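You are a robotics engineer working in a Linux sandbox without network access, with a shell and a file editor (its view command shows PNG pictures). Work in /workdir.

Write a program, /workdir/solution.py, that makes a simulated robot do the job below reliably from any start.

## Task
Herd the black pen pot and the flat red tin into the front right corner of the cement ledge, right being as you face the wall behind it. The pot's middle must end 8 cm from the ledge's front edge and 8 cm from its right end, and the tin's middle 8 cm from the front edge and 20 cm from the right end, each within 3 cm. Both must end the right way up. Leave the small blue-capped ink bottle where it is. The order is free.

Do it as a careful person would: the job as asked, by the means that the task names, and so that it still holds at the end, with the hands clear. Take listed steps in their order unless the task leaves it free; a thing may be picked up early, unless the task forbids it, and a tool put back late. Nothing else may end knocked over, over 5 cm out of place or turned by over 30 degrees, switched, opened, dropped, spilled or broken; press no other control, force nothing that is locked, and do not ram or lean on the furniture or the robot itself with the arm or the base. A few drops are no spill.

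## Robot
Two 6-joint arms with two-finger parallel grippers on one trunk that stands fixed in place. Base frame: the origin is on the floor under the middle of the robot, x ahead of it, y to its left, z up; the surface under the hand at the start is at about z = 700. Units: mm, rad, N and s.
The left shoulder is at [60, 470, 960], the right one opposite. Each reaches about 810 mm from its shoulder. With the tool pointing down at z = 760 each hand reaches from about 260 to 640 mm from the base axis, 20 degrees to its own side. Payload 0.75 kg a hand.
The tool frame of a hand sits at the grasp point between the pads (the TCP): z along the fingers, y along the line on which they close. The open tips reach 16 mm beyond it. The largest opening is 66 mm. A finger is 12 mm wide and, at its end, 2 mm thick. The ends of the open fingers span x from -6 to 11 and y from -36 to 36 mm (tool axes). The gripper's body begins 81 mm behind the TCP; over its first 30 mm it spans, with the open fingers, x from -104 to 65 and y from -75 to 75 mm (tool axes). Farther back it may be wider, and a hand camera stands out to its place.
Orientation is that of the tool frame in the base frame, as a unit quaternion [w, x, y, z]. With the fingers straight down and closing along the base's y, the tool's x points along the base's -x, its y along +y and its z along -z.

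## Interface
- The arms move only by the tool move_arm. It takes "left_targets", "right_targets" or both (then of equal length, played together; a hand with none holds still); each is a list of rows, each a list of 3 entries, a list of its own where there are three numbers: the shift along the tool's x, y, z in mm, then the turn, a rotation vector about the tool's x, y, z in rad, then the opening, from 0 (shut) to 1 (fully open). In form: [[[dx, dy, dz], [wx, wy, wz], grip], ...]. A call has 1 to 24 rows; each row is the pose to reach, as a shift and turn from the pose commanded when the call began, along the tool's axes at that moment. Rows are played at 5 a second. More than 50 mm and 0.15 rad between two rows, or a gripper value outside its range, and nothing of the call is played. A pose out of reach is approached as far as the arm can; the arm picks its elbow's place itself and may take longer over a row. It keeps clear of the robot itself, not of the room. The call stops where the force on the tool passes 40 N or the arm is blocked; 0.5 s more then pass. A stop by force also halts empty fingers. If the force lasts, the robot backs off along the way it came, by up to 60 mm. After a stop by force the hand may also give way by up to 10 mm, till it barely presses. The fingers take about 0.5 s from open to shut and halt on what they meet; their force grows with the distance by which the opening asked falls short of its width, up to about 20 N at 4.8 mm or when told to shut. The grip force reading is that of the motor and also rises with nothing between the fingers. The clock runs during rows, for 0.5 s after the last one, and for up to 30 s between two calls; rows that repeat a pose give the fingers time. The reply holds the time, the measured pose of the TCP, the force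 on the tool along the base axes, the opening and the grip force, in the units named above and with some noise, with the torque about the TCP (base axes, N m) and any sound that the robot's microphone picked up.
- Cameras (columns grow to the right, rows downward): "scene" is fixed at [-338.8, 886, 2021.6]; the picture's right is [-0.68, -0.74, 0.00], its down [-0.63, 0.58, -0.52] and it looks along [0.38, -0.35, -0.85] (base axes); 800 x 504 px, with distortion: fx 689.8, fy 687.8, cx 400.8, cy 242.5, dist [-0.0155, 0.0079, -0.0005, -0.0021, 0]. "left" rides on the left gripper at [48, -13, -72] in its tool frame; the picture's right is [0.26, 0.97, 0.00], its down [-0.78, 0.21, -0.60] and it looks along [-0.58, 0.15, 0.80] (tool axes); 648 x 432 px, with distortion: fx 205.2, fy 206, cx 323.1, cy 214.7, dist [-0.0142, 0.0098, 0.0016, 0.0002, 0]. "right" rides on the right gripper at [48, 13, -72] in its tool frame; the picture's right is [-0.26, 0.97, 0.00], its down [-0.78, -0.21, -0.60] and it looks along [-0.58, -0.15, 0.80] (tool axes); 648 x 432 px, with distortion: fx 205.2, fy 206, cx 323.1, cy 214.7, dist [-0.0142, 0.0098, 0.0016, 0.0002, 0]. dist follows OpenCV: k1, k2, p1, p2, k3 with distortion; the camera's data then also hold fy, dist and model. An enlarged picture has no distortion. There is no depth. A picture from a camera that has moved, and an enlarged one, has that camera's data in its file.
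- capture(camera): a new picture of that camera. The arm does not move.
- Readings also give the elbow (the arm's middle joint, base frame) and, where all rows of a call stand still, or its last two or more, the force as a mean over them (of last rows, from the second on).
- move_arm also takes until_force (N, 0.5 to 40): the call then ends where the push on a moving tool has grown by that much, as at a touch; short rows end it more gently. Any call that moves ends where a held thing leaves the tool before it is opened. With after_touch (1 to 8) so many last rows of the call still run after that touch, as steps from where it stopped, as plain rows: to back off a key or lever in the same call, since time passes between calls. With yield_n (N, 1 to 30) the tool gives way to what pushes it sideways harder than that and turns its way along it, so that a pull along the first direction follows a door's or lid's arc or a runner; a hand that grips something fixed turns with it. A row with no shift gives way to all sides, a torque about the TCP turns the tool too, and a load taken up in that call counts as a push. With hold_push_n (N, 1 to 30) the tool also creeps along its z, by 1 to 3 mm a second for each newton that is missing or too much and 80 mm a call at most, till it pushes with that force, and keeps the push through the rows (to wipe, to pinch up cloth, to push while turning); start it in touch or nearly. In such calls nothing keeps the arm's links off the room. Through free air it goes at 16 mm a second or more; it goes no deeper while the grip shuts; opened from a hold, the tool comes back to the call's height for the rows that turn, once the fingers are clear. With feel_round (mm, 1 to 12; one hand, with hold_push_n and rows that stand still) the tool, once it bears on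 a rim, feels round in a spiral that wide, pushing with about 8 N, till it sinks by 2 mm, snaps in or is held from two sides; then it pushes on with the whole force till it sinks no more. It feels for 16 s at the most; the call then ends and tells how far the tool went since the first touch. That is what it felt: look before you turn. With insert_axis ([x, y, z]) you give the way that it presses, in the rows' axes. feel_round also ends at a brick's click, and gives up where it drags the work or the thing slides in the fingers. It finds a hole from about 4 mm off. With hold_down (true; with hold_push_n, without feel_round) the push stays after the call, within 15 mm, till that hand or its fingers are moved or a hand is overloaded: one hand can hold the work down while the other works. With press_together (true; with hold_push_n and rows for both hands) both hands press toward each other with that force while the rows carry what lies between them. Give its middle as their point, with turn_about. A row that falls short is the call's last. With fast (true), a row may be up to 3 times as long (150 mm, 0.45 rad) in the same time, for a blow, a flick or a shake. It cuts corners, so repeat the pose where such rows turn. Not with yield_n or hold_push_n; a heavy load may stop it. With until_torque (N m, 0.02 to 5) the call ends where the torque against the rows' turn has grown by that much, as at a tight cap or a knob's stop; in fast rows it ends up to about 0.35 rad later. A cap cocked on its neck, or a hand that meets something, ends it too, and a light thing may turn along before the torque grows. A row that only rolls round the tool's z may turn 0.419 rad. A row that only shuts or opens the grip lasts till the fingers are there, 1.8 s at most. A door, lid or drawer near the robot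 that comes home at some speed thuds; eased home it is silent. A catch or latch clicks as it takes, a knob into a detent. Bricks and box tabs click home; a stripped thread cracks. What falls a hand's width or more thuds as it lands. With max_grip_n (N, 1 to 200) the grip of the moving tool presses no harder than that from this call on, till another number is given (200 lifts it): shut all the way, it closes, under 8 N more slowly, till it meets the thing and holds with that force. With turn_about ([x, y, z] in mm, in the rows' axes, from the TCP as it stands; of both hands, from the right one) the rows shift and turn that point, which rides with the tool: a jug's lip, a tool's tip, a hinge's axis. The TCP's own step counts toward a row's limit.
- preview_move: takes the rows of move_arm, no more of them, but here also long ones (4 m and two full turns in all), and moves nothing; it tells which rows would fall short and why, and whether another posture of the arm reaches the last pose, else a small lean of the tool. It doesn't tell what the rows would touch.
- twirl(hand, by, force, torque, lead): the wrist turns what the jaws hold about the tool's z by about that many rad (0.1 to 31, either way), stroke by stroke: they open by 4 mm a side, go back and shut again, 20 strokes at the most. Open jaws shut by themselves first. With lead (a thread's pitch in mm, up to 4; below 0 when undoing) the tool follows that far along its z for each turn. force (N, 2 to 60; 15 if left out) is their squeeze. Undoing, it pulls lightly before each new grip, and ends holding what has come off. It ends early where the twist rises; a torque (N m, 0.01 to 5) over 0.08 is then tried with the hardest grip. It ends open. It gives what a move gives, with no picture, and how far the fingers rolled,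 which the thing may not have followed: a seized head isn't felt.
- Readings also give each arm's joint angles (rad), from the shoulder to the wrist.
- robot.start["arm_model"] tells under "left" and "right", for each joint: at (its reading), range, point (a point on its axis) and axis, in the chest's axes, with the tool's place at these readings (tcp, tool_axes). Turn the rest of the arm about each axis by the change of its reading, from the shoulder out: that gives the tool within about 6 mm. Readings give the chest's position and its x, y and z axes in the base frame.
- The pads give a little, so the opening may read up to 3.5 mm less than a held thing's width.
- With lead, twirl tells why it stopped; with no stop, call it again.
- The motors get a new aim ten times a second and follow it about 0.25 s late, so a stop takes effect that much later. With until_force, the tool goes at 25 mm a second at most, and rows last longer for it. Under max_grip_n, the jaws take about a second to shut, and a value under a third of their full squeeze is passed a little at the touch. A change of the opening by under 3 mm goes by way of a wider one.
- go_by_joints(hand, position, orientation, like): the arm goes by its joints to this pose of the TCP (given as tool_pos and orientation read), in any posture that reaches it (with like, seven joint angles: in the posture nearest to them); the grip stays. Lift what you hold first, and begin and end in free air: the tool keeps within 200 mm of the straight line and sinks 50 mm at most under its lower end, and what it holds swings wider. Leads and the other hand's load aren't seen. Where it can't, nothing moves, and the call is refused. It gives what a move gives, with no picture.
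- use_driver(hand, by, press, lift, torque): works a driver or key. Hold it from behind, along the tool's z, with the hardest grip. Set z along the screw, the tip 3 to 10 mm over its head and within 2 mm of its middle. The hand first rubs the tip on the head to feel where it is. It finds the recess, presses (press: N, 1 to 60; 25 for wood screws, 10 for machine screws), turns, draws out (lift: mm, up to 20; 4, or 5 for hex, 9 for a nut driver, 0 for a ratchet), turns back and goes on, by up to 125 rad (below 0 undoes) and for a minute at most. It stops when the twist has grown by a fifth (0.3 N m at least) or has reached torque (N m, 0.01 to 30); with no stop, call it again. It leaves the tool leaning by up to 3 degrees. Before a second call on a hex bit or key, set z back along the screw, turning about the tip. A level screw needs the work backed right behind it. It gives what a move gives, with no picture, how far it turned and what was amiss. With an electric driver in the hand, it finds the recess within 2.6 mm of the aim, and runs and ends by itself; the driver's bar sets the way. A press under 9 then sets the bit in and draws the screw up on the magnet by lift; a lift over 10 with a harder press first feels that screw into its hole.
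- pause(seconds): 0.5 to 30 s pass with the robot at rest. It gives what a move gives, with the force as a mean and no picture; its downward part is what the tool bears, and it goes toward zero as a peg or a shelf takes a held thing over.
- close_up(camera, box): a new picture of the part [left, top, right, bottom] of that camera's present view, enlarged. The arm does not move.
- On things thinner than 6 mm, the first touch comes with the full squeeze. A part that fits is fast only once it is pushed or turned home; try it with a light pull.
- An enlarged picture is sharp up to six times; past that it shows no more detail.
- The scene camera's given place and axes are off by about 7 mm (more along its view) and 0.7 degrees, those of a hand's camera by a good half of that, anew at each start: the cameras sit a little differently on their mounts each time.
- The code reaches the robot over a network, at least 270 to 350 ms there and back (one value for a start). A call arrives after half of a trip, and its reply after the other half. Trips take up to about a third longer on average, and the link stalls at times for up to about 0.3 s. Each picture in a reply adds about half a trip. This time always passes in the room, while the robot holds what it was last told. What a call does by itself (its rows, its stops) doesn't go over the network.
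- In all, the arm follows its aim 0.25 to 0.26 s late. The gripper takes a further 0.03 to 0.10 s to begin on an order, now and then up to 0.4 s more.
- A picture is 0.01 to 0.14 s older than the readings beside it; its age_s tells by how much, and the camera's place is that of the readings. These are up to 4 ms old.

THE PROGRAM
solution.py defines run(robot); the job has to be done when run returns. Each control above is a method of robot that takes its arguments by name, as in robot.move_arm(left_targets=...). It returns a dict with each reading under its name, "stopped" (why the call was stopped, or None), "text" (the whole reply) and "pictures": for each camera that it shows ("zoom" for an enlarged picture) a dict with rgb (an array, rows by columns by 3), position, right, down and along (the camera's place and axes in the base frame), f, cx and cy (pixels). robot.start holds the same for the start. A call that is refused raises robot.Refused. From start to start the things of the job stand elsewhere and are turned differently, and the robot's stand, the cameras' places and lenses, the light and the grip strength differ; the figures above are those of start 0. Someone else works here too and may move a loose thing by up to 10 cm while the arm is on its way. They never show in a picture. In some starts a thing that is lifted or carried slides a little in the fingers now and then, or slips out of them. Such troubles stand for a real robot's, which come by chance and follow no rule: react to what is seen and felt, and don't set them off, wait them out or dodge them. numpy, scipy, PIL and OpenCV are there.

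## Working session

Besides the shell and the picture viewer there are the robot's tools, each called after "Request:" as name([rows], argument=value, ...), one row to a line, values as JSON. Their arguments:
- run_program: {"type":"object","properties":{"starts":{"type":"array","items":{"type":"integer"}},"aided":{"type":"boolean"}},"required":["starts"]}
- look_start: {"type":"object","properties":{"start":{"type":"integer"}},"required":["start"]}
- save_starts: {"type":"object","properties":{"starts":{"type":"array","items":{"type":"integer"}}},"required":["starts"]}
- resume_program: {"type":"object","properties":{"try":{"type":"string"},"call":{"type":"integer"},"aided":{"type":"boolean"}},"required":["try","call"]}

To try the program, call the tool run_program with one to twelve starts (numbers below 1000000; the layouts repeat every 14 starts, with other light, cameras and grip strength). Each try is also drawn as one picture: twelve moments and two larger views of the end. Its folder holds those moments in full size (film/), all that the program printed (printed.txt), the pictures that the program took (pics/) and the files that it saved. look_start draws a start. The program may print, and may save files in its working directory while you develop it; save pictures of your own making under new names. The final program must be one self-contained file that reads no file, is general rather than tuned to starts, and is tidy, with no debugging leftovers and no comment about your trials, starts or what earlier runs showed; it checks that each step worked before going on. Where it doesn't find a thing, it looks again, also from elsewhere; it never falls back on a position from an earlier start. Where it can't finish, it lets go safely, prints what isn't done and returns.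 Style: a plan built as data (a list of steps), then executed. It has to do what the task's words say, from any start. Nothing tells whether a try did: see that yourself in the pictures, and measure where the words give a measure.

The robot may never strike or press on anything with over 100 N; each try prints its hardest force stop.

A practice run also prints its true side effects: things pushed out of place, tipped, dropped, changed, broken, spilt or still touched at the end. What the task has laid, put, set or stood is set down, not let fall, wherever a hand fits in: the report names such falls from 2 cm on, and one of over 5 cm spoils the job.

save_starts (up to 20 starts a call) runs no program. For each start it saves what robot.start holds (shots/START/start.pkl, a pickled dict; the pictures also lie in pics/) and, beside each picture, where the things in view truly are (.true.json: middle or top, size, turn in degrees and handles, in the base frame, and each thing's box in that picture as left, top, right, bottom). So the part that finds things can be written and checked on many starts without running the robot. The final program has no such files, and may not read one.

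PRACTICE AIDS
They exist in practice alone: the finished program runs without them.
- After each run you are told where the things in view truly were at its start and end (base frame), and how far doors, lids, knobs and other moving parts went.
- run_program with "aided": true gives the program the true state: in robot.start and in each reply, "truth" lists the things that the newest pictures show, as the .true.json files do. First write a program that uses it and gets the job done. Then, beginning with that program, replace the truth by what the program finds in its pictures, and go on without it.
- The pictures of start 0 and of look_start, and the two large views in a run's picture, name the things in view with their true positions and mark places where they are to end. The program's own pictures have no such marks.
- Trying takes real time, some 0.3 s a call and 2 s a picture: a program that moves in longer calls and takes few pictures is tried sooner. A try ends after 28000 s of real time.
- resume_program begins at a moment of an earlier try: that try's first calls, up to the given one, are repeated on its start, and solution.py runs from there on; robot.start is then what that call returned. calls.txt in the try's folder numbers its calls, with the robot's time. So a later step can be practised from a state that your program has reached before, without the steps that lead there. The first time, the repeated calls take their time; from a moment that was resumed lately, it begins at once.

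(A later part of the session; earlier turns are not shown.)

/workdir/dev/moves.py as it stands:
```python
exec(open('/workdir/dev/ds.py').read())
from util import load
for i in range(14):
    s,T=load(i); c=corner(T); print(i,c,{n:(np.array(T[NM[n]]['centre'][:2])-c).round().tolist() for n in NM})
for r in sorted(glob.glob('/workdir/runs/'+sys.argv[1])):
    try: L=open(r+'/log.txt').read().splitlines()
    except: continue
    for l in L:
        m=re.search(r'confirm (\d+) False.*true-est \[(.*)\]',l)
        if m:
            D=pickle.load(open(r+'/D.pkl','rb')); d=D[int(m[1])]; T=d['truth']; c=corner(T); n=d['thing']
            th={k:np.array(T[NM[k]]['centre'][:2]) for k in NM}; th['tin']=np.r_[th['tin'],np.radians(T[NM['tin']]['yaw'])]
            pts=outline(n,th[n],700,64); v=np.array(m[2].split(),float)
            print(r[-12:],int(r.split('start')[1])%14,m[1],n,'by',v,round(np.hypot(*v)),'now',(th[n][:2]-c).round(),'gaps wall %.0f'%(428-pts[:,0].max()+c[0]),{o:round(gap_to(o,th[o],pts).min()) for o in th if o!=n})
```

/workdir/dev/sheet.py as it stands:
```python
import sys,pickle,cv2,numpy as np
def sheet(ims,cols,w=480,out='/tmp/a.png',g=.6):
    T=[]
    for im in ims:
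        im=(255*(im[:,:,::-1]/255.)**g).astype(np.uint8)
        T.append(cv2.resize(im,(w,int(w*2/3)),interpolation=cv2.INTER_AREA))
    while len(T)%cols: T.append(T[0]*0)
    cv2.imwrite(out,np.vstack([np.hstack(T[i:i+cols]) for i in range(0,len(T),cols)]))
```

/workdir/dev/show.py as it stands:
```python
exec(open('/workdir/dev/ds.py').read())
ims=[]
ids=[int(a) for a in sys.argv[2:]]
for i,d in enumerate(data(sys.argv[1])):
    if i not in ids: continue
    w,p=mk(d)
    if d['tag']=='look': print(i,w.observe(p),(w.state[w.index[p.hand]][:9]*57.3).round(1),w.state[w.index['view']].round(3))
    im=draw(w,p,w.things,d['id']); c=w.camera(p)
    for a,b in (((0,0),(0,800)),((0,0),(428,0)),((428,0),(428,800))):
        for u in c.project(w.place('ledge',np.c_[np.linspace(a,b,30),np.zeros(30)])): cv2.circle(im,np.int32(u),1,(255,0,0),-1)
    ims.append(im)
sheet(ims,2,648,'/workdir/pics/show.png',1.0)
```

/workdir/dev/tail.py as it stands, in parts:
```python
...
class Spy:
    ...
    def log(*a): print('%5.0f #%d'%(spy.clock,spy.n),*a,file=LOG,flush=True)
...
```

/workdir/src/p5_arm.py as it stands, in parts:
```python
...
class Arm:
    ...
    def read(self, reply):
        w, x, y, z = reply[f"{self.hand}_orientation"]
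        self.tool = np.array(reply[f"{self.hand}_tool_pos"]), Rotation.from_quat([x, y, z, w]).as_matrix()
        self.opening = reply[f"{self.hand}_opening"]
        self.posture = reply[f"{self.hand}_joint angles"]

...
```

Request:
run_program(starts=[63,64,65,66,68,69,72,73,75], aided=true)

```text
start 63: the program ran to its end; ended at 262 s after 125 calls; force stops 0; side effects: none; picture: runs/018_start63/film.png
truly, at the start (base frame, mm): pot for spent markers middle [516.0, 248.0, 749.0], turned 139.0 degrees; cement ledge top [444.0, 419.0, 700.0], turned -90.0 degrees; magnet tin middle [396.0, 369.0, 717.0], turned 163.0 degrees; magnet tin lid middle [395.0, 369.0, 740.0], turned to -0.0 degrees (shut 0.0, open 105.0); refill pot cap middle [530.0, 433.0, 752.0], turned -90.0 degrees; ink refill pot middle [530.0, 433.0, 728.0], turned -90.0 degrees; water cooler bottle middle [490.0, 800.0, 942.0], turned -90.0 degrees
truly, at the end (base frame, mm): pot for spent markers middle [312.0, -67.0, 749.0], turned 139.0 degrees; cement ledge top [444.0, 419.0, 700.0], turned -90.0 degrees; magnet tin middle [309.0, 51.0, 717.0], turned 163.0 degrees; magnet tin lid middle [308.0, 51.0, 740.0], turned to -0.0 degrees (shut 0.0, open 105.0); refill pot cap middle [530.0, 433.0, 752.0], turned -90.0 degrees; ink refill pot middle [530.0, 433.0, 728.0], turned -90.0 degrees; water cooler bottle middle [490.0, 800.0, 942.0], turned -90.0 degrees
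truly, parts that move: magnet tin lid turns from 0 (shut) to 105 (open) degrees: -0 at the start, -0 to -0 on the way, -0 at the end
stress pot (array([225., 430.]), array([163., 200.,  14., 106.]))
The pot is not where it was seen; looking again.
now {'pot': [228.0, 433.0], 'tin': [164.0, 524.0], 'ink': [300.0, 587.0]} 77.5
Done: the pot is 82 mm from the front edge and 81 mm from the right end.
Done: the tin is 78 mm from the front edge and 201 mm from the right end.
clock 261.9 calls 125

start 64: the program ran to its end; ended at 179 s after 89 calls; force stops 0; side effects: none; picture: runs/018_start64/film.png
truly, at the start (base frame, mm): pot for spent markers middle [477.0, -89.0, 749.0], turned 62.0 degrees; cement ledge top [444.0, 369.0, 700.0], turned -90.0 degrees; magnet tin middle [485.0, 196.0, 717.0], turned -158.0 degrees; magnet tin lid middle [484.0, 195.0, 740.0], turned to -0.0 degrees (shut 0.0, open 105.0); refill pot cap middle [608.0, 220.0, 752.0], turned -90.0 degrees; ink refill pot middle [608.0, 220.0, 728.0], turned -90.0 degrees
truly, at the end (base frame, mm): pot for spent markers middle [313.0, -124.0, 749.0], turned 68.0 degrees; cement ledge top [444.0, 369.0, 700.0], turned -90.0 degrees; magnet tin middle [314.0, 1.0, 717.0], turned -139.0 degrees; magnet tin lid middle [313.0, 0.0, 740.0], turned to -0.0 degrees (shut 0.0, open 105.0); water cooler bottle middle [490.0, 750.0, 942.0], turned -90.0 degrees; refill pot cap middle [608.0, 220.0, 752.0], turned -90.0 degrees
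truly, parts that move: magnet tin lid turns from 0 (shut) to 105 (open) degrees: -0 at the start, -0 to -0 on the way, -0 at the end
stress pot (array([185.,  57.]), array([203.,  32., 246., 344.]))
now {'pot': [193.0, 54.0], 'tin': [254.0, 398.0], 'ink': [378.0, 422.0]} 49.9
Done: the pot is 82 mm from the front edge and 75 mm from the right end.
Done: the tin is 83 mm from the front edge and 199 mm from the right end.
clock 178.0 calls 89

start 65: the program ran to its end; ended at 214 s after 104 calls; force stops 0; side effects: none; picture: runs/018_start65/film.png
truly, at the start (base frame, mm): pot for spent markers middle [367.0, -40.0, 749.0], turned -82.0 degrees; cement ledge top [444.0, 369.0, 700.0], turned -90.0 degrees; magnet tin middle [283.0, 146.0, 717.0], turned -31.0 degrees; refill pot cap middle [423.0, 220.0, 752.0], turned -90.0 degrees; magnet tin lid middle [284.0, 145.0, 740.0], turned to -0.0 degrees (shut 0.0, open 105.0); ink refill pot middle [423.0, 220.0, 728.0], turned -90.0 degrees
truly, at the end (base frame, mm): pot for spent markers middle [313.0, -116.0, 749.0], turned -80.0 degrees; cement ledge top [444.0, 369.0, 700.0], turned -90.0 degrees; magnet tin middle [310.0, 2.0, 717.0], turned -59.0 degrees; magnet tin lid middle [310.0, 1.0, 740.0], turned to -0.0 degrees (shut 0.0, open 105.0); refill pot cap middle [423.0, 220.0, 752.0], turned -90.0 degrees; ink refill pot middle [423.0, 220.0, 728.0], turned -90.0 degrees; water cooler bottle middle [490.0, 750.0, 942.0], turned -90.0 degrees
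truly, parts that move: magnet tin lid turns from 0 (shut) to 105 (open) degrees: -0 at the start, -0 to -0 on the way, -0 at the end
stress tin (array([ 94., 376.]), array([277.,  69., 121.,  14.]))
now {'pot': [135.0, 156.0], 'tin': [98.0, 392.0], 'ink': [192.0, 416.0]} 67.8
Done: the pot is 82 mm from the front edge and 83 mm from the right end.
Done: the tin is 77 mm from the front edge and 201 mm from the right end.
clock 213.0 calls 104

start 66: the program ran to its end; ended at 164 s after 82 calls; force stops 0; side effects: none; picture: runs/018_start66/film.png
truly, at the start (base frame, mm): pot for spent markers middle [419.0, -52.0, 749.0], turned -56.0 degrees; cement ledge top [444.0, 319.0, 700.0], turned -90.0 degrees; magnet tin middle [377.0, 209.0, 717.0], turned -175.0 degrees; magnet tin lid middle [376.0, 209.0, 740.0], turned to -0.0 degrees (shut 0.0, open 105.0); refill pot cap middle [530.0, 263.0, 752.0], turned -90.0 degrees; ink refill pot middle [530.0, 263.0, 728.0], turned -90.0 degrees
truly, at the end (base frame, mm): pot for spent markers middle [309.0, -168.0, 749.0], turned -59.0 degrees; cement ledge top [444.0, 319.0, 700.0], turned -90.0 degrees; magnet tin middle [312.0, -51.0, 717.0], turned -145.0 degrees; magnet tin lid middle [311.0, -52.0, 740.0], turned to -0.0 degrees (shut 0.0, open 105.0); water cooler bottle middle [490.0, 700.0, 942.0], turned -90.0 degrees; refill pot cap middle [530.0, 263.0, 752.0], turned -90.0 degrees; ink refill pot middle [530.0, 263.0, 728.0], turned -90.0 degrees
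truly, parts that move: magnet tin lid turns from 0 (shut) to 105 (open) degrees: -0 at the start, -0 to -0 on the way, -0 at the end
stress pot (array([164.,  97.]), array([224.,  72., 276., 372.]))
now {'pot': [165.0, 101.0], 'tin': [149.0, 465.0], 'ink': [301.0, 515.0]} 35.9
Done: the pot is 78 mm from the front edge and 79 mm from the right end.
Done: the tin is 81 mm from the front edge and 197 mm from the right end.
clock 163.5 calls 82

start 68: the program ran to its end; ended at 337 s after 159 calls; force stops 0; side effects: none; picture: runs/018_start68/film.png
truly, at the start (base frame, mm): pot for spent markers middle [600.0, 148.0, 749.0], turned 15.0 degrees; cement ledge top [494.0, 319.0, 700.0], turned -90.0 degrees; magnet tin middle [375.0, 201.0, 717.0], turned -38.0 degrees; magnet tin lid middle [376.0, 200.0, 740.0], turned to -0.0 degrees (shut 0.0, open 105.0); refill pot cap middle [580.0, 282.0, 752.0], turned -90.0 degrees; ink refill pot middle [580.0, 282.0, 728.0], turned -90.0 degrees; water cooler bottle middle [540.0, 700.0, 942.0], turned -90.0 degrees
truly, at the end (base frame, mm): pot for spent markers middle [365.0, -169.0, 749.0], turned 14.0 degrees; cement ledge top [494.0, 319.0, 700.0], turned -90.0 degrees; magnet tin middle [356.0, -44.0, 717.0], turned -56.0 degrees; magnet tin lid middle [356.0, -45.0, 740.0], turned to -0.0 degrees (shut 0.0, open 105.0); water cooler bottle middle [540.0, 700.0, 942.0], turned -90.0 degrees; refill pot cap middle [580.0, 282.0, 752.0], turned -90.0 degrees; ink refill pot middle [580.0, 282.0, 728.0], turned -90.0 degrees
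truly, parts that move: magnet tin lid turns from 0 (shut) to 105 (open) degrees: -0 at the start, -0 to -0 on the way, -0 at the end
stress pot (array([374., 479.]), array([ 14., 349., 179.,  22.]))
The pot is not where it was seen; looking again.
now {'pot': [371.0, 480.0], 'tin': [91.0, 451.0], 'ink': [301.0, 533.0]} 73.9
Done: the pot is 86 mm from the front edge and 79 mm from the right end.
Done: the tin is 76 mm from the front edge and 204 mm from the right end.
clock 336.6 calls 159

start 69: the program ran to its end; ended at 211 s after 104 calls; force stops 0; side effects: none; picture: runs/018_start69/film.png
truly, at the start (base frame, mm): pot for spent markers middle [471.0, -196.0, 749.0], turned -36.0 degrees; cement ledge top [494.0, 319.0, 700.0], turned -90.0 degrees; magnet tin middle [465.0, -41.0, 717.0], turned 46.0 degrees; magnet tin lid middle [466.0, -40.0, 740.0], turned to -0.0 degrees (shut 0.0, open 105.0); refill pot cap middle [580.0, 14.0, 752.0], turned -90.0 degrees; ink refill pot middle [580.0, 14.0, 728.0], turned -90.0 degrees
truly, at the end (base frame, mm): pot for spent markers middle [365.0, -169.0, 749.0], turned -34.0 degrees; cement ledge top [494.0, 319.0, 700.0], turned -90.0 degrees; magnet tin middle [362.0, -47.0, 717.0], turned 42.0 degrees; magnet tin lid middle [363.0, -46.0, 740.0], turned to -0.0 degrees (shut 0.0, open 105.0); refill pot cap middle [580.0, 14.0, 752.0], turned -90.0 degrees; ink refill pot middle [580.0, 14.0, 728.0], turned -90.0 degrees; water cooler bottle middle [540.0, 700.0, 942.0], turned -90.0 degrees
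truly, parts that move: magnet tin lid turns from 0 (shut) to 105 (open) degrees: -0 at the start, -0 to -0 on the way, -0 at the end
stress tin (array([203., 249.]), array([163., 178.,  98.,  15.]))
now {'pot': [191.0, 51.0], 'tin': [199.0, 248.0], 'ink': [301.0, 263.0]} 96.7
Done: the pot is 86 mm from the front edge and 78 mm from the right end.
Done: the tin is 83 mm from the front edge and 203 mm from the right end.
clock 210.4 calls 104

start 72: the program ran to its end; ended at 162 s after 86 calls; force stops 0; side effects: none; picture: runs/018_start72/film.png
truly, at the start (base frame, mm): pot for spent markers middle [516.0, -58.0, 749.0], turned -45.0 degrees; cement ledge top [444.0, 369.0, 700.0], turned -90.0 degrees; magnet tin middle [421.0, 102.0, 717.0], turned 55.0 degrees; magnet tin lid middle [422.0, 103.0, 740.0], turned to -0.0 degrees (shut 0.0, open 105.0); refill pot cap middle [530.0, 189.0, 752.0], turned -90.0 degrees; ink refill pot middle [530.0, 189.0, 728.0], turned -90.0 degrees
truly, at the end (base frame, mm): pot for spent markers middle [316.0, -120.0, 749.0], turned -41.0 degrees; cement ledge top [444.0, 369.0, 700.0], turned -90.0 degrees; magnet tin middle [309.0, -1.0, 717.0], turned 43.0 degrees; magnet tin lid middle [310.0, 0.0, 740.0], turned to -0.0 degrees (shut 0.0, open 105.0); water cooler bottle middle [490.0, 750.0, 942.0], turned -90.0 degrees; refill pot cap middle [530.0, 189.0, 752.0], turned -90.0 degrees; ink refill pot middle [530.0, 189.0, 728.0], turned -90.0 degrees
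truly, parts that move: magnet tin lid turns from 0 (shut) to 105 (open) degrees: -0 at the start, -0 to -0 on the way, -0 at the end
stress pot (array([214., 189.]), array([174., 164.,  13., 150.]))
now {'pot': [219.0, 189.0], 'tin': [190.0, 302.0], 'ink': [299.0, 390.0]} 45.0
Done: the pot is 85 mm from the front edge and 79 mm from the right end.
Done: the tin is 78 mm from the front edge and 198 mm from the right end.
clock 161.7 calls 86

start 73: the program ran to its end; ended at 679 s after 272 calls; force stops 0; side effects: none; picture: runs/018_start73/film.png
truly, at the start (base frame, mm): pot for spent markers middle [594.0, -80.0, 749.0], turned -65.0 degrees; cement ledge top [444.0, 419.0, 700.0], turned -90.0 degrees; magnet tin middle [424.0, 87.0, 717.0], turned -57.0 degrees; refill pot cap middle [530.0, 171.0, 752.0], turned -90.0 degrees; magnet tin lid middle [425.0, 86.0, 740.0], turned to -0.0 degrees (shut 0.0, open 105.0); ink refill pot middle [530.0, 171.0, 728.0], turned -90.0 degrees
truly, at the end (base frame, mm): pot for spent markers middle [314.0, -68.0, 749.0], turned -59.0 degrees; cement ledge top [444.0, 419.0, 700.0], turned -90.0 degrees; magnet tin middle [311.0, 50.0, 717.0], turned -48.0 degrees; magnet tin lid middle [312.0, 49.0, 740.0], turned to -0.0 degrees (shut 0.0, open 105.0); refill pot cap middle [530.0, 171.0, 752.0], turned -90.0 degrees; ink refill pot middle [530.0, 171.0, 728.0], turned -90.0 degrees; water cooler bottle middle [490.0, 800.0, 942.0], turned -90.0 degrees
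truly, parts that move: magnet tin lid turns from 0 (shut) to 105 (open) degrees: -0 at the start, -0 to -0 on the way, -0 at the end
stress pot (array([372., 156.]), array([ 16., 131., 102., 114.]))
The pot is not where it was seen; looking again.
now {'pot': [377.0, 164.0], 'tin': [192.0, 238.0], 'ink': [301.0, 323.0]} 62.5
The pot is not where it was seen; looking again.
The pot is not where it was seen; looking again.
The pot is not where it was seen; looking again.
The pot is not where it was seen; looking again.
The pot is not where it was seen; looking again.
The pot is not where it was seen; looking again.
The pot is not where it was seen; looking again.
The pot is not where it was seen; looking again.
The push on the pot fell short.
Done: the pot is 84 mm from the front edge and 80 mm from the right end.
Done: the tin is 78 mm from the front edge and 201 mm from the right end.
clock 678.2 calls 272

start 75: the program ran to its end; ended at 353 s after 149 calls; force stops 0; side effects: none; picture: runs/018_start75/film.png
truly, at the start (base frame, mm): pot for spent markers middle [577.0, 146.0, 749.0], turned 2.0 degrees; cement ledge top [444.0, 419.0, 700.0], turned -90.0 degrees; magnet tin middle [425.0, 198.0, 717.0], turned 49.0 degrees; refill pot cap middle [584.0, 270.0, 752.0], turned -90.0 degrees; ink refill pot middle [584.0, 270.0, 728.0], turned -90.0 degrees; magnet tin lid middle [426.0, 199.0, 740.0], turned to -0.0 degrees (shut 0.0, open 105.0)
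truly, at the end (base frame, mm): pot for spent markers middle [318.0, -71.0, 749.0], turned 24.0 degrees; cement ledge top [444.0, 419.0, 700.0], turned -90.0 degrees; magnet tin middle [309.0, 54.0, 717.0], turned 65.0 degrees; magnet tin lid middle [310.0, 55.0, 740.0], turned to -0.0 degrees (shut 0.0, open 105.0); refill pot cap middle [584.0, 270.0, 752.0], turned -90.0 degrees; ink refill pot middle [584.0, 270.0, 728.0], turned -90.0 degrees; water cooler bottle middle [490.0, 800.0, 942.0], turned -90.0 degrees
truly, parts that move: magnet tin lid turns from 0 (shut) to 105 (open) degrees: -0 at the start, -0 to -0 on the way, -0 at the end
stress pot (array([375., 248.]), array([ 13., 223., 110., 109.]))
The pot is not where it was seen; looking again.
now {'pot': [370.0, 252.0], 'tin': [196.0, 350.0], 'ink': [356.0, 423.0]} 60.3
Done: the pot is 88 mm from the front edge and 77 mm from the right end.
Done: the tin is 78 mm from the front edge and 205 mm from the right end.
clock 352.3 calls 149
```

```bash
cd /workdir && python3 dev/moves.py '018_*' | tail -n +15; grep -E "PUSH|confirm|follow|->|plan" runs/018_start73/log.txt | cut -c1-150 | head -110
```

```text
/018_start63 7 6 pot by [ 46. -76.] 89 now [332. 322.] gaps wall 56 {'tin': 161, 'ink': 201}
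/018_start68 12 6 pot by [-69.  24.] 73 now [251. 422.] gaps wall 137 {'tin': 68, 'ink': 59}
/018_start73 3 2 pot by [-69. -10.] 70 now [294.  56.] gaps wall 94 {'tin': 130, 'ink': 203}
/018_start73 3 20 pot by [-3.  2.] 4 now [377. 122.] gaps wall 11 {'tin': 125, 'ink': 151}
/018_start73 3 32 pot by [-2.  0.] 2 now [376. 122.] gaps wall 12 {'tin': 125, 'ink': 152}
/018_start73 3 35 pot by [-2.  0.] 2 now [376. 122.] gaps wall 12 {'tin': 125, 'ink': 152}
/018_start73 3 38 pot by [-3.  0.] 3 now [376. 122.] gaps wall 12 {'tin': 125, 'ink': 152}
/018_start73 3 41 pot by [-2.  0.] 2 now [376. 122.] gaps wall 12 {'tin': 125, 'ink': 152}
/018_start73 3 52 pot by [-3.  2.] 4 now [370. 116.] gaps wall 18 {'tin': 124, 'ink': 155}
/018_start73 3 55 pot by [-4.  0.] 4 now [370. 116.] gaps wall 18 {'tin': 124, 'ink': 155}
/018_start73 3 58 pot by [-4.  0.] 4 now [370. 116.] gaps wall 18 {'tin': 124, 'ink': 155}
/018_start75 5 4 pot by [-50. -52.] 72 now [299. 242.] gaps wall 89 {'tin': 57, 'ink': 124}
   24 #10   confirm 2 False [0. 0.] true-est [-69. -10.]
   30 #14   confirm 4 True [ 0.  -1.5] true-est [1. 1.]
   33 #16   confirm 5 True [ 0.  -1.5] true-est [1. 1.]
   33 #16 PUSH pot r d60 L40 o46 a20 s-0 tw-0 h54 c11 to [313.  90.]
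   36 #17    -> True track [ 1. -2. -1.] F [-16. -12.   4.]
   48 #23   confirm 7 True [3.  1.5] true-est [1. 3.]
   51 #25   confirm 8 True [1.5 1.5] true-est [1. 3.]
   51 #25 PUSH pot r d48 L92 o46 a45 s20 tw-19 h50 c53 to [375. 160.]
   56 #26    -> True track [ 0. -2. -2.] F [-16. -10.   9.]
   77 #36 plan 1.9s ['pot', 'tin'] pl pr pl pr pr pl pr pl pl tl tl
   92 #42 plan 4.5s ['pot', 'tin'] pl pr pl pr pl pl pr tl tl
  103 #44 plan 1.5s ['pot', 'tin'] pl pr pl pr pl pr pr pr tl tl
  108 #46   confirm 15 True [ 0.  -1.5] true-est [-2.  2.]
  110 #48   confirm 16 True [-1.5 -3. ] true-est [-2.  2.]
  110 #48 PUSH pot l d270 L40 o46 a30 s30 tw4 h62 c85 to [377. 122.]
  114 #49    -> True track [-1.  2. -3.] F [-23.  19.   6.]
  129 #56 plan 1.5s ['pot', 'tin'] pr pr pl pl pr pl pl pr tl tl
  135 #58   confirm 19 True [0. 0.] true-est [-3.  2.]
  141 #61   confirm 20 False [0. 0.] true-est [-3.  2.]
  145 #63 plan 4.2s ['pot', 'tin'] pr pl pr pl pr pl pl tl
  152 #65   confirm 22 True [ 3.  -1.5] true-est [-3.  1.]
  155 #67   confirm 23 True [3. 0.] true-est [-3.  1.]
  155 #67 PUSH pot r d97 L40 o46 a30 s-30 tw-4 h62 c99 to [375. 161.]
  158 #68    -> True track [ 1. -3. -1.] F [-20. -14.   6.]
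  162 #70   follow r True err [1. 0. 5.] at [603. -59. 846.] 
  174 #75 plan 2.0s ['pot', 'tin'] pl pr pl pr pl pr pr pr tl tl
  180 #77   confirm 26 True [ 0. -3.] true-est [-3.  1.]
  182 #79   confirm 27 True [-1.5 -3. ] true-est [-3.  1.]
  182 #79 PUSH pot l d270 L40 o46 a30 s30 tw4 h62 c85 to [376. 121.]
  185 #80    -> True track [-1.  3. -2.] F [-25.  21.   7.]
  201 #87 plan 43.3s ['pot', 'tin'] None
  240 #90 plan 1.1s ['pot', 'tin'] pr pr pl pl pr pl pl tl tl
  257 #94   confirm 31 True [0. 0.] true-est [-2.  0.]
  263 #97   confirm 32 False [0. 0.] true-est [-2.  0.]
  267 #99 plan 1.2s ['pot', 'tin'] pr pr pl pl pr pl pl tl tl
  273 #101   confirm 34 True [0. 0.] true-est [-2.  0.]
  279 #104   confirm 35 False [0. 0.] true-est [-2.  0.]
  283 #106 plan 1.1s ['pot', 'tin'] pr pr pl pl pr pl pl tl tl
  290 #108   confirm 37 True [0. 0.] true-est [-3.  0.]
  295 #111   confirm 38 False [0. 0.] true-est [-3.  0.]
  299 #113 plan 1.2s ['pot', 'tin'] pr pr pl pl pr pl pl tl tl
  306 #115   confirm 40 True [0. 0.] true-est [-2.  0.]
  311 #118   confirm 41 False [0. 0.] true-est [-2.  0.]
  316 #120 plan 1.1s ['pot', 'tin'] pr pr pl pl pr pl pl tl tl
  322 #122   confirm 43 True [0. 0.] true-est [-3.  0.]
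  325 #124   confirm 44 True [0. 0.] true-est [-3.  0.]
  325 #124 PUSH pot r d105 L40 o0 a30 s-40 tw-90 h41 c332 to [368. 160.]
  328 #125    -> True track [ 0. -2. -1.] F [-15. -10.  10.]
  337 #129 plan 1.7s ['pot', 'tin'] pl pr pl pr pr pr tl tl
  348 #132 plan 1.6s ['pot', 'tin'] pl pr pl pr pr pr tl tl
  352 #134   confirm 47 True [ 0.  -1.5] true-est [-2.  0.]
  356 #136   confirm 48 True [ 0.  -4.5] true-est [-2.  0.]
  356 #136 PUSH pot l d270 L40 o46 a30 s30 tw-16 h52 c75 to [370. 119.]
  359 #137    -> True track [-1.  2. -3.] F [-26.  21.   6.]
  378 #145 plan 2.0s ['pot', 'tin'] pr pl pr pr pr tl tl
  385 #147   confirm 51 True [3.  4.5] true-est [-3.  2.]
  391 #150   confirm 52 False [3.  4.5] true-est [-3.  2.]
  394 #152 plan 1.6s ['pot', 'tin'] pr pl pr pl pr tl tl
  400 #154   confirm 54 True [3. 3.] true-est [-4.  0.]
  406 #157   confirm 55 False [3. 3.] true-est [-4.  0.]
  410 #159 plan 1.5s ['pot', 'tin'] pr pl pr pl pr pr tl tl
  428 #163   confirm 57 True [0. 0.] true-est [-4.  0.]
  434 #166   confirm 58 False [0. 0.] true-est [-4.  0.]
  438 #168 plan 1.6s ['pot', 'tin'] pr pl pr pl pr tl tl
  450 #171   confirm 60 True [3. 3.] true-est [-3.  0.]
  453 #173   confirm 61 True [12. 21.] true-est [-3.  0.]
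  453 #173 PUSH pot r d105 L80 o46 a30 s-40 tw-160 h43 c197 to [353. 193.]
  457 #174   follow r False err [  2. -16.  -1.] at [602.  15. 754.] 
  457 #174    -> True track [  2. -16.  -1.] F [-19. -14.   8.]
  459 #175   follow r True err [  1. -13.   3.] at [608. -17. 753.] 
  461 #176   follow r True err [  0. -10.   5.] at [609. -30. 853.] 
  464 #177   follow r False err [  2. -14.   4.] at [470. -55. 990.] 
  472 #179   follow r True err [  1. -13.  -0.] at [ 520. -110.  990.] 
  476 #181   follow r True err [  3. -13.  -4.] at [ 300. -420. 1010.] 
  488 #186 plan 1.9s ['pot', 'tin'] pl pr pl pl tl tl
  504 #190   confirm 65 True [ 0.  -1.5] true-est [-2.  1.]
  506 #192   confirm 66 True [ 0. -3.] true-est [-2.  1.]
  506 #192 PUSH pot l d255 L125 o46 a30 s30 tw4 h61 c153 to [329.  79.]
  512 #193    -> True track [ 0.  2. -2.] F [-26.  21.   8.]
  526 #199   follow r True err [  1. -13.   0.] at [ 520. -110.  990.] 
  526 #200 plan 0.8s ['pot', 'tin'] pr pl pl tl tl
  530 #201   follow r False err [ -1. -14.  -1.] at [ 604. -130.  847.] 
  533 #202   follow r False err [  0. -14.   4.] at [ 520. -110.  990.] 
  535 #203   follow r False err [  0. -14.   1.] at [ 520. -110.  990.] 
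  537 #204   follow r True err [ -1. -13.  -0.] at [420.   0. 990.] 
  537 #205 plan 0.9s ['pot', 'tin'] pr pl pl tl tl
  542 #206   follow r True err [  2. -13.  -1.] at [ 602. -130.  847.] 
  542 #207   confirm 70 True [ 3.  -1.5] true-est [-1.  2.]
  545 #208   follow r True err [  0. -13.  -1.] at [ 605. -131.  760.] 
  545 #209   confirm 71 True [ 6.  -4.5] true-est [-1.  2.]
  545 #209 PUSH pot r d135 L125 o46 a-10 s-20 tw-22 h46 c126 to [243. 164.]
  551 #210   follow r True err [  2. -13.  -0.] at [510. -36. 760.] 
  551 #210    -> True track [  2. -13.  -0.] F [-14. -17.   5.]
  552 #211   follow r False err [ -2. -14. -15.] at [524. -61. 760.] 
  555 #212   follow r True err [-2. -9.  2.] at [522. -75. 847.] 
  557 #213   follow r False err [  2. -16.   2.] at [420.   0. 990.] 
  560 #214   follow r False err [  1. -14.  -1.] at [ 470. -110.  990.] 
  572 #217   follow r True err [  0. -13.   0.] at [370. -55. 990.] 
  581 #220   follow r True err [  0. -13.  -3.] at [ 300. -420. 1010.] 
  585 #222 plan 0.1s ['pot', 'tin'] pl pl tl tl
  588 #224   confirm 74 True [-1.5  0. ] true-est [-2.  2.]
  591 #226   confirm 75 True [0.  1.5] true-est [-2.  2.]
  591 #226 PUSH pot l d210 L125 o46 a-0 s30 tw-0 h48 c87 to [157. 100.]
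  596 #227    -> True track [ 2. -0.  2.] F [ 11. -13.  -8.]
  603 #231 plan 0.1s ['pot', 'tin'] pl tl tl
  606 #233   confirm 77 True [0. 0.] true-est [-0.  2.]
  610 #235   confirm 78 True [0. 0.] true-est [-0.  2.]
  610 #235 PUSH pot l d196 L84 o46 a0 s30 tw-0 h48 c70 to [80. 80.]
  614 #236    -> True track [ 1. -0.  1.] F [ 14. -21.  -9.]
  620 #240 plan 0.1s ['tin'] tl tl
```

```bash
cd /workdir && ls runs/018_start73; sed -n '172,177p' runs/018_start73/calls.txt | cut -c1-600; python3 dev/show.py 018_start73 19 20 32 52 58 61
```

```text
D.pkl
calls.txt
film
film.png
log.txt
pics
printed.txt
solution.py
172 453.1 s move_arm
173 453.5 s capture
174 457.1 s move_arm
175 458.9 s move_arm
176 461.0 s move_arm
177 464.3 s move_arm
```

View /workdir/pics/show.png

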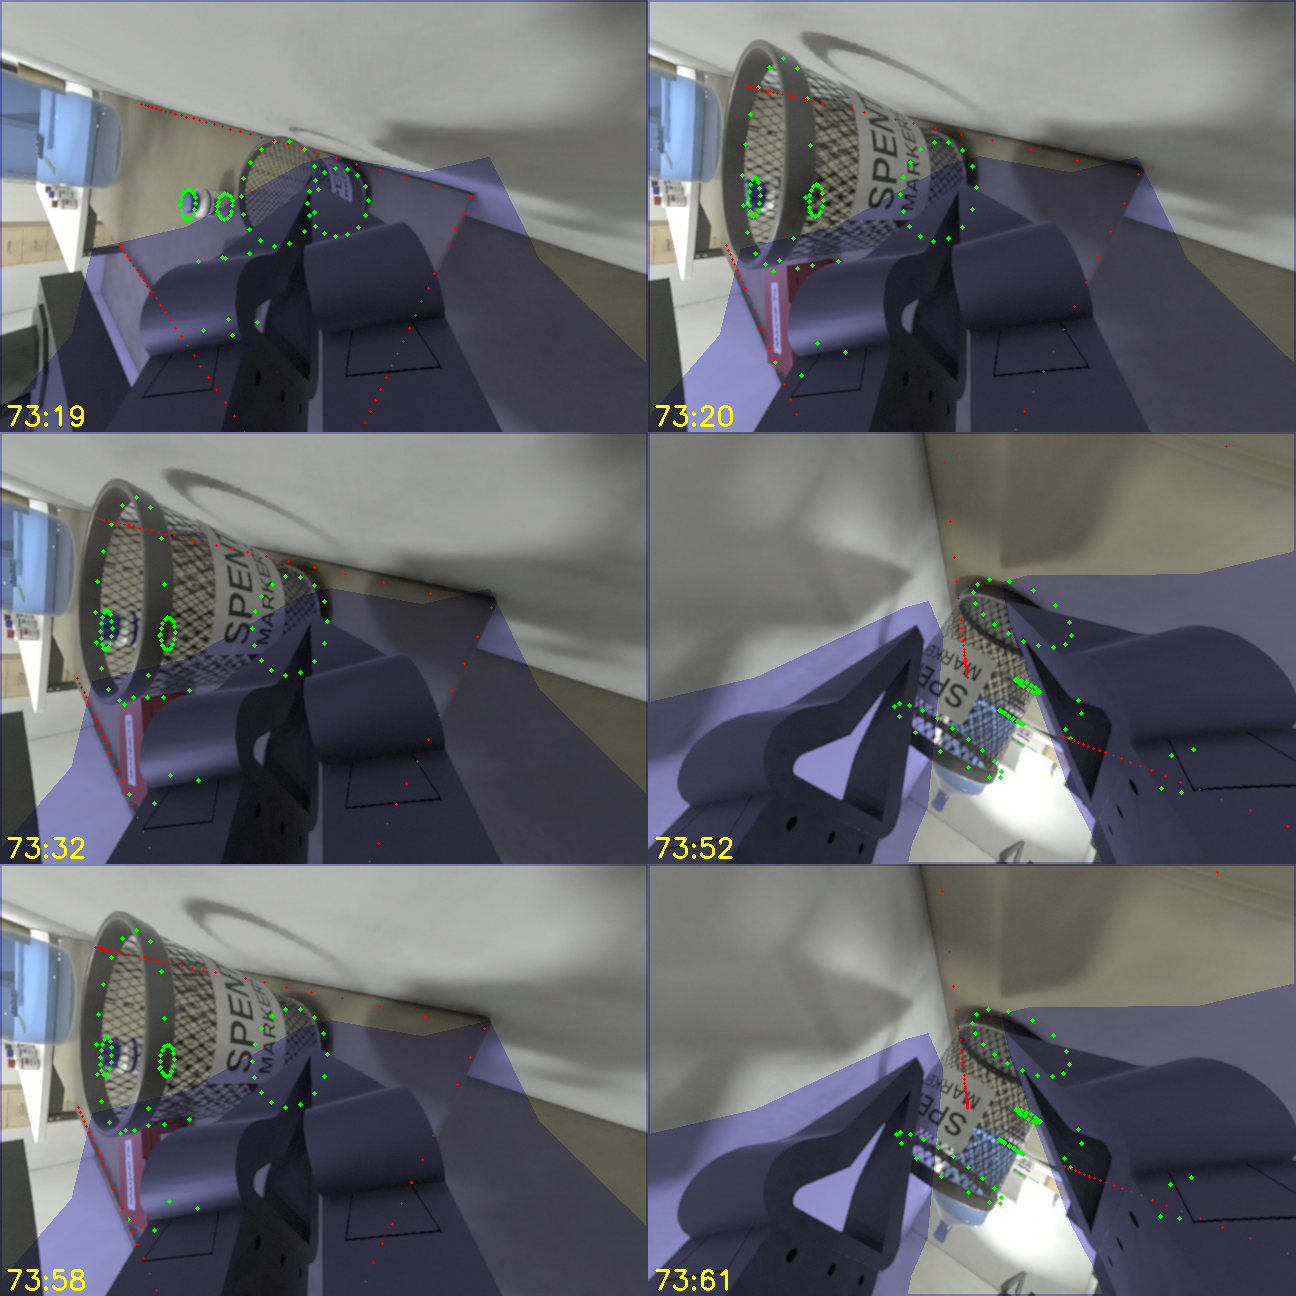

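```bash
cd /workdir && cat > solution.py <<'E'
import numpy as np
def run(robot):
    def mv(rows):
        r=robot.move_arm(right_targets=rows); print(r['right_tool_pos'],r['stopped'],'|',r['text'][:420].replace('\n',' / ')); return r
    print(robot.start['right_tool_pos'])
    # straight out along the right side, high above everything, until out of reach; then back by the same
    mv([[[0,-20*k,-3*k],[0,0,0],1] for k in range(1,19)])
    mv([[[0,0,-25*k],[0,0,0],1] for k in range(1,15)])
    mv([[[0,0,25*k],[0,0,0],1] for k in range(1,15)])
E
```

```text
(no output)
```

Request:
run_program(starts=[3], aided=true)

```text
start 3: the program ran to its end; ended at 6 s after 3 calls; force stops 2, the hardest at 46 N; side effects: none; picture: runs/019_start3/film.png
truly, at the start (base frame, mm): pot for spent markers middle [594.0, -80.0, 749.0], turned -65.0 degrees; cement ledge top [444.0, 419.0, 700.0], turned -90.0 degrees; magnet tin middle [424.0, 87.0, 717.0], turned -57.0 degrees; magnet tin lid middle [425.0, 86.0, 740.0], turned to -0.0 degrees (shut 0.0, open 105.0); refill pot cap middle [530.0, 171.0, 752.0], turned -90.0 degrees; ink refill pot middle [530.0, 171.0, 728.0], turned -90.0 degrees
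truly, at the end (base frame, mm): pot for spent markers middle [594.0, -80.0, 749.0], turned -65.0 degrees; cement ledge top [444.0, 419.0, 700.0], turned -90.0 degrees; magnet tin middle [424.0, 87.0, 717.0], turned -57.0 degrees; magnet tin lid middle [425.0, 86.0, 740.0], turned to -0.0 degrees (shut 0.0, open 105.0); refill pot cap middle [530.0, 171.0, 752.0], turned -90.0 degrees; ink refill pot middle [530.0, 171.0, 728.0], turned -90.0 degrees
truly, parts that move: magnet tin lid turns from 0 (shut) to 105 (open) degrees: -0 at the start, -0 to -0 on the way, -0 at the end
[323.1, -717.4, 962.9]
[326.0, -771.2, 975.4] stopped in row 6 (right hand): the force on the tool passed its limit at 46 N (the readings are from after the stop); the commanded pose is now the measured one | clock: 1.8 / left_tool_pos: [388.2, 153.6, 938.1] / left_orientation: [-0.005, 0.001, 1.0, 0.004] / left_contact_force: [1.7, -0.5, 0.8] / left_wrist_torque: [0.16, 0.29, 0.0] / left_opening: 66.4 / left_grip_force: 0.1 / left_joint angles: [0.766, 0.387, 0.0, 1.443, 0.002, 1.323, 0.764] / left_elbow: [180.1, 353.9, 1214.3] / right_tool_pos: [326.0, -771.2, 975.4] / right_orientation: [-0.016, 0.013, 0.999, 0.029] / right_contact_force: [
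[334.7, -773.3, 1176.6] None | clock: 4.4 / left_tool_pos: [388.0, 153.5, 938.0] / left_orientation: [-0.004, 0.001, 1.0, 0.004] / left_contact_force: [1.0, -1.2, 1.2] / left_wrist_torque: [0.1, 0.24, -0.01] / left_opening: 66.4 / left_grip_force: 0.1 / left_joint angles: [0.768, 0.387, 0.0, 1.443, 0.002, 1.323, 0.764] / left_elbow: [180.1, 353.9, 1214.3] / right_tool_pos: [334.7, -773.3, 1176.6] / right_orientation: [-0.014, -0.008, 0.999, 0.032] / right_contact_force
[333.4, -773.4, 1161.8] stopped in row 3 (right hand): the force on the tool passed its limit at 40 N (the readings are from after the stop); the commanded pose is now the measured one | clock: 5.8 / left_tool_pos: [388.0, 153.4, 937.9] / left_orientation: [-0.004, 0.001, 1.0, 0.004] / left_contact_force: [0.7, -1.0, 0.9] / left_wrist_torque: [0.11, 0.22, -0.04] / left_opening: 66.4 / left_grip_force: 0.0 / left_joint angles: [0.768, 0.387, 0.0, 1.443, 0.002, 1.323, 0.764] / left_elbow: [180.1, 353.9, 1214.3] / right_tool_pos: [333.4, -773.4, 1161.8] / right_orientation: [-0.008, -0.005, 1.0, 0.02] / right_contact_force:
```

```bash
cd /workdir && cat > solution.py <<'E'
import numpy as np
def run(robot):
    def mv(rows):
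        r=robot.move_arm(right_targets=rows)
        print(r['right_tool_pos'],r['stopped'],'|',[l for l in r['text'].split('\n') if not l.startswith(('left_','right_','chest','clock','truth'))][:4],[k for k in r if not k.startswith(('left_','right_'))]); return r
    print(robot.start['right_tool_pos'])
    mv([[[0,0,-20*k],[0,0,0],1] for k in range(1,19)])
    mv([[[0,0,10*k],[0,0,0],1] for k in range(1,16)])
E
```

```text
(no output)
```

Request:
run_program(starts=[0], aided=true)

```text
start 0: the program ran to its end; ended at 7 s after 2 calls; force stops 0; side effects: none; picture: runs/020_start0/film.png
truly, at the start (base frame, mm): pot for spent markers middle [357.0, 99.0, 749.0], turned 174.0 degrees; cement ledge top [444.0, 419.0, 700.0], turned -90.0 degrees; magnet tin middle [326.0, 326.0, 717.0], turned 79.0 degrees; refill pot cap middle [530.0, 403.0, 752.0], turned -90.0 degrees; ink refill pot middle [530.0, 403.0, 728.0], turned -90.0 degrees; magnet tin lid middle [326.0, 327.0, 740.0], turned to -0.0 degrees (shut 0.0, open 105.0)
truly, at the end (base frame, mm): pot for spent markers middle [357.0, 99.0, 749.0], turned 174.0 degrees; cement ledge top [444.0, 419.0, 700.0], turned -90.0 degrees; magnet tin middle [326.0, 326.0, 717.0], turned 79.0 degrees; refill pot cap middle [530.0, 403.0, 752.0], turned -90.0 degrees; ink refill pot middle [530.0, 403.0, 728.0], turned -90.0 degrees; magnet tin lid middle [326.0, 327.0, 740.0], turned to -0.0 degrees (shut 0.0, open 105.0)
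truly, parts that move: magnet tin lid turns from 0 (shut) to 105 (open) degrees: -0 at the start, -0 to -0 on the way, -0 at the end
[285.9, -45.4, 955.7]
[285.8, -45.3, 1126.2] None | ['right hand out of reach, approached as far as the arm can: row 9 (row 9: joint 5 at its end (1 is at the shoulder); short by 13.0 mm and 0.0 rad)', "right joints allow a turn about the tool's z of: [1.92, -4.014]"] ['stopped', 'text', 'clock', 'right hand out of reach, approached as far as the arm can', "right joints allow a turn about the tool's z of", 'chest position', 'chest axes', 'truth', 'pictures']
[286.5, -44.7, 968.1] None | ["right joints allow a turn about the tool's z of: [1.92, -4.014]"] ['stopped', 'text', 'clock', "right joints allow a turn about the tool's z of", 'chest position', 'chest axes', 'truth', 'pictures']
```

```bash
cd /workdir && grep -H follow runs/01[3-8]_*/log.txt | grep -v start73 | cut -c1-130 | head -40; cat > dev/t2.py <<'E'
exec(open('/workdir/dev/ds.py').read())
import glob
ch={'hover':[], 'later':[]}
for f in sorted(glob.glob('/workdir/runs/01[78]_*/log.txt')):
    prev=None
    for l in open(f):
        m=re.search(r'confirm (\d+) (\w+) \[(.*?)\]',l)
        if m:
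            t=np.array(m[3].split(),float)
            if m[2]=='True': ch['hover' if prev is None else 'later'].append((np.linalg.norm(t-(0 if prev is None else prev)),f[-11:-8]+':'+m[1]))
            prev=t
        elif 'look' in l: prev=None
for k,v in ch.items(): v.sort(); print(k,len(v),np.percentile([x[0] for x in v],[50,90,99]).round(1),[(round(a),b) for a,b in v[-6:]])
E
python3 dev/t2.py
```

```text
runs/013_start16/log.txt:   50 #22   follow l True err [-1.  2. -5.] at [436.  29. 842.] 
runs/013_start17/log.txt:  101 #44   follow r True err [-1. -0. -5.] at [405.  -6. 843.] 
runs/014_start21/log.txt:   56 #26   follow l True err [ 2. -3. -4.] at [370. 110. 990.] 
runs/014_start21/log.txt:   75 #35   follow l True err [-2. -2. -5.] at [420. 110. 990.] 
runs/014_start21/log.txt:  153 #73   follow l True err [4. 1. 3.] at [358. 216. 842.] 
runs/014_start21/log.txt:  172 #82   follow l True err [ 2.  2. -4.] at [ 300.  420. 1010.] 
runs/014_start24/log.txt:   29 #13   follow r True err [ 2.  0. -5.] at [ 300. -420. 1010.] 
runs/014_start25/log.txt:   96 #44   follow r True err [ 3.  2. -6.] at [370. -55. 990.] 
runs/014_start26/log.txt:   46 #21   follow l True err [-2.  2. -5.] at [597. 200. 773.] 
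runs/015_start14/log.txt:   83 #40   follow l True err [ 1. -0.  5.] at [420.   0. 990.] 
runs/015_start21/log.txt:  155 #73   follow l True err [5. 0. 3.] at [356. 213. 842.] 
runs/015_start31/log.txt:   48 #18   follow r True err [ 2. -0.  6.] at [571. -30. 847.] 
runs/015_start31/log.txt:   80 #31   follow l True err [-2.  1. -5.] at [576.  98. 772.] 
runs/015_start31/log.txt:  105 #43   follow r True err [-2. -2. -4.] at [564. -96. 762.] 
runs/016_start43/log.txt:   67 #32   follow l False err [ 7. -5. 26.] at [418. 146. 732.] stopped in row 6 (left hand): the force 
runs/016_start43/log.txt:   69 #33   follow l True err [ 0. -1. 12.] at [425. 141. 843.] 
runs/016_start53/log.txt:   86 #38   follow l False err [ 3. -5. 57.] at [320. 159. 703.] stopped in row 6 (left hand): the force 
runs/016_start53/log.txt:   89 #39   follow l True err [0. 0. 6.] at [324. 154. 843.] 
runs/016_start55/log.txt:   49 #23   follow r True err [-2. -2. -5.] at [ 528. -100.  847.] 
runs/016_start55/log.txt:   56 #28   follow r False err [ 4.  4. 21.] at [469. -42. 737.] 
runs/017_start62/log.txt:  173 #79   follow l True err [-2.  1. -5.] at [370. 283. 845.] 
runs/018_start63/log.txt:  106 #48   follow r True err [-1.  0. -5.] at [ 300. -420. 1010.] 
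runs/018_start64/log.txt:  102 #49   follow l True err [-1.  1. -6.] at [420. 110. 990.] 
runs/018_start68/log.txt:   39 #17   follow l True err [-2.  3. -5.] at [551.  92. 851.] 
runs/018_start68/log.txt:  102 #48   follow r True err [ 2.  2. -5.] at [ 300. -420. 1010.] 
runs/018_start68/log.txt:  194 #88   follow l True err [ 1.  1. -5.] at [590. 102. 853.] 
runs/018_start68/log.txt:  212 #97   follow l True err [ 2.  3. -6.] at [529.  -7. 853.] 
runs/018_start68/log.txt:  226 #104   follow l True err [ 1. -1.  6.] at [420.   0. 990.] 
runs/018_start68/log.txt:  230 #106   follow l True err [ 2. -3. -4.] at [ 300.  420. 1010.] 
runs/018_start69/log.txt:  207 #102   follow l True err [-1. -0. -5.] at [ 300.  420. 1010.] 
runs/018_start72/log.txt:   37 #19   follow r True err [-3. -4. -7.] at [498. -53. 772.] 
runs/018_start72/log.txt:   43 #23   follow r True err [ 3. -2.  4.] at [494. -49. 845.] 
runs/018_start72/log.txt:   81 #40   follow l True err [-3.  2. -6.] at [491.  34. 846.] 
runs/018_start72/log.txt:   94 #47   follow l True err [-1.  2.  5.] at [420.   0. 990.] 
runs/018_start75/log.txt:  154 #68   follow l True err [ 0. -0.  6.] at [606.  44. 839.] 
runs/018_start75/log.txt:  258 #105   follow r True err [-2. -2. -4.] at [559. -91. 777.] 
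runs/018_start75/log.txt:  277 #114   follow r True err [-2. -2. -4.] at [449.   2. 774.] 
hover 116 [2.1 4.7 7.6] [(5, 't73:51'), (6, 't72:2'), (6, 't61:13'), (8, 't56:22'), (8, 't59:2'), (8, 't56:6')]
later 151 [2.1 4.7 8.6] [(6, 't68:52'), (6, 't69:11'), (7, 't75:33'), (8, 't58:12'), (9, 't75:29'), (20, 't73:61')]
```

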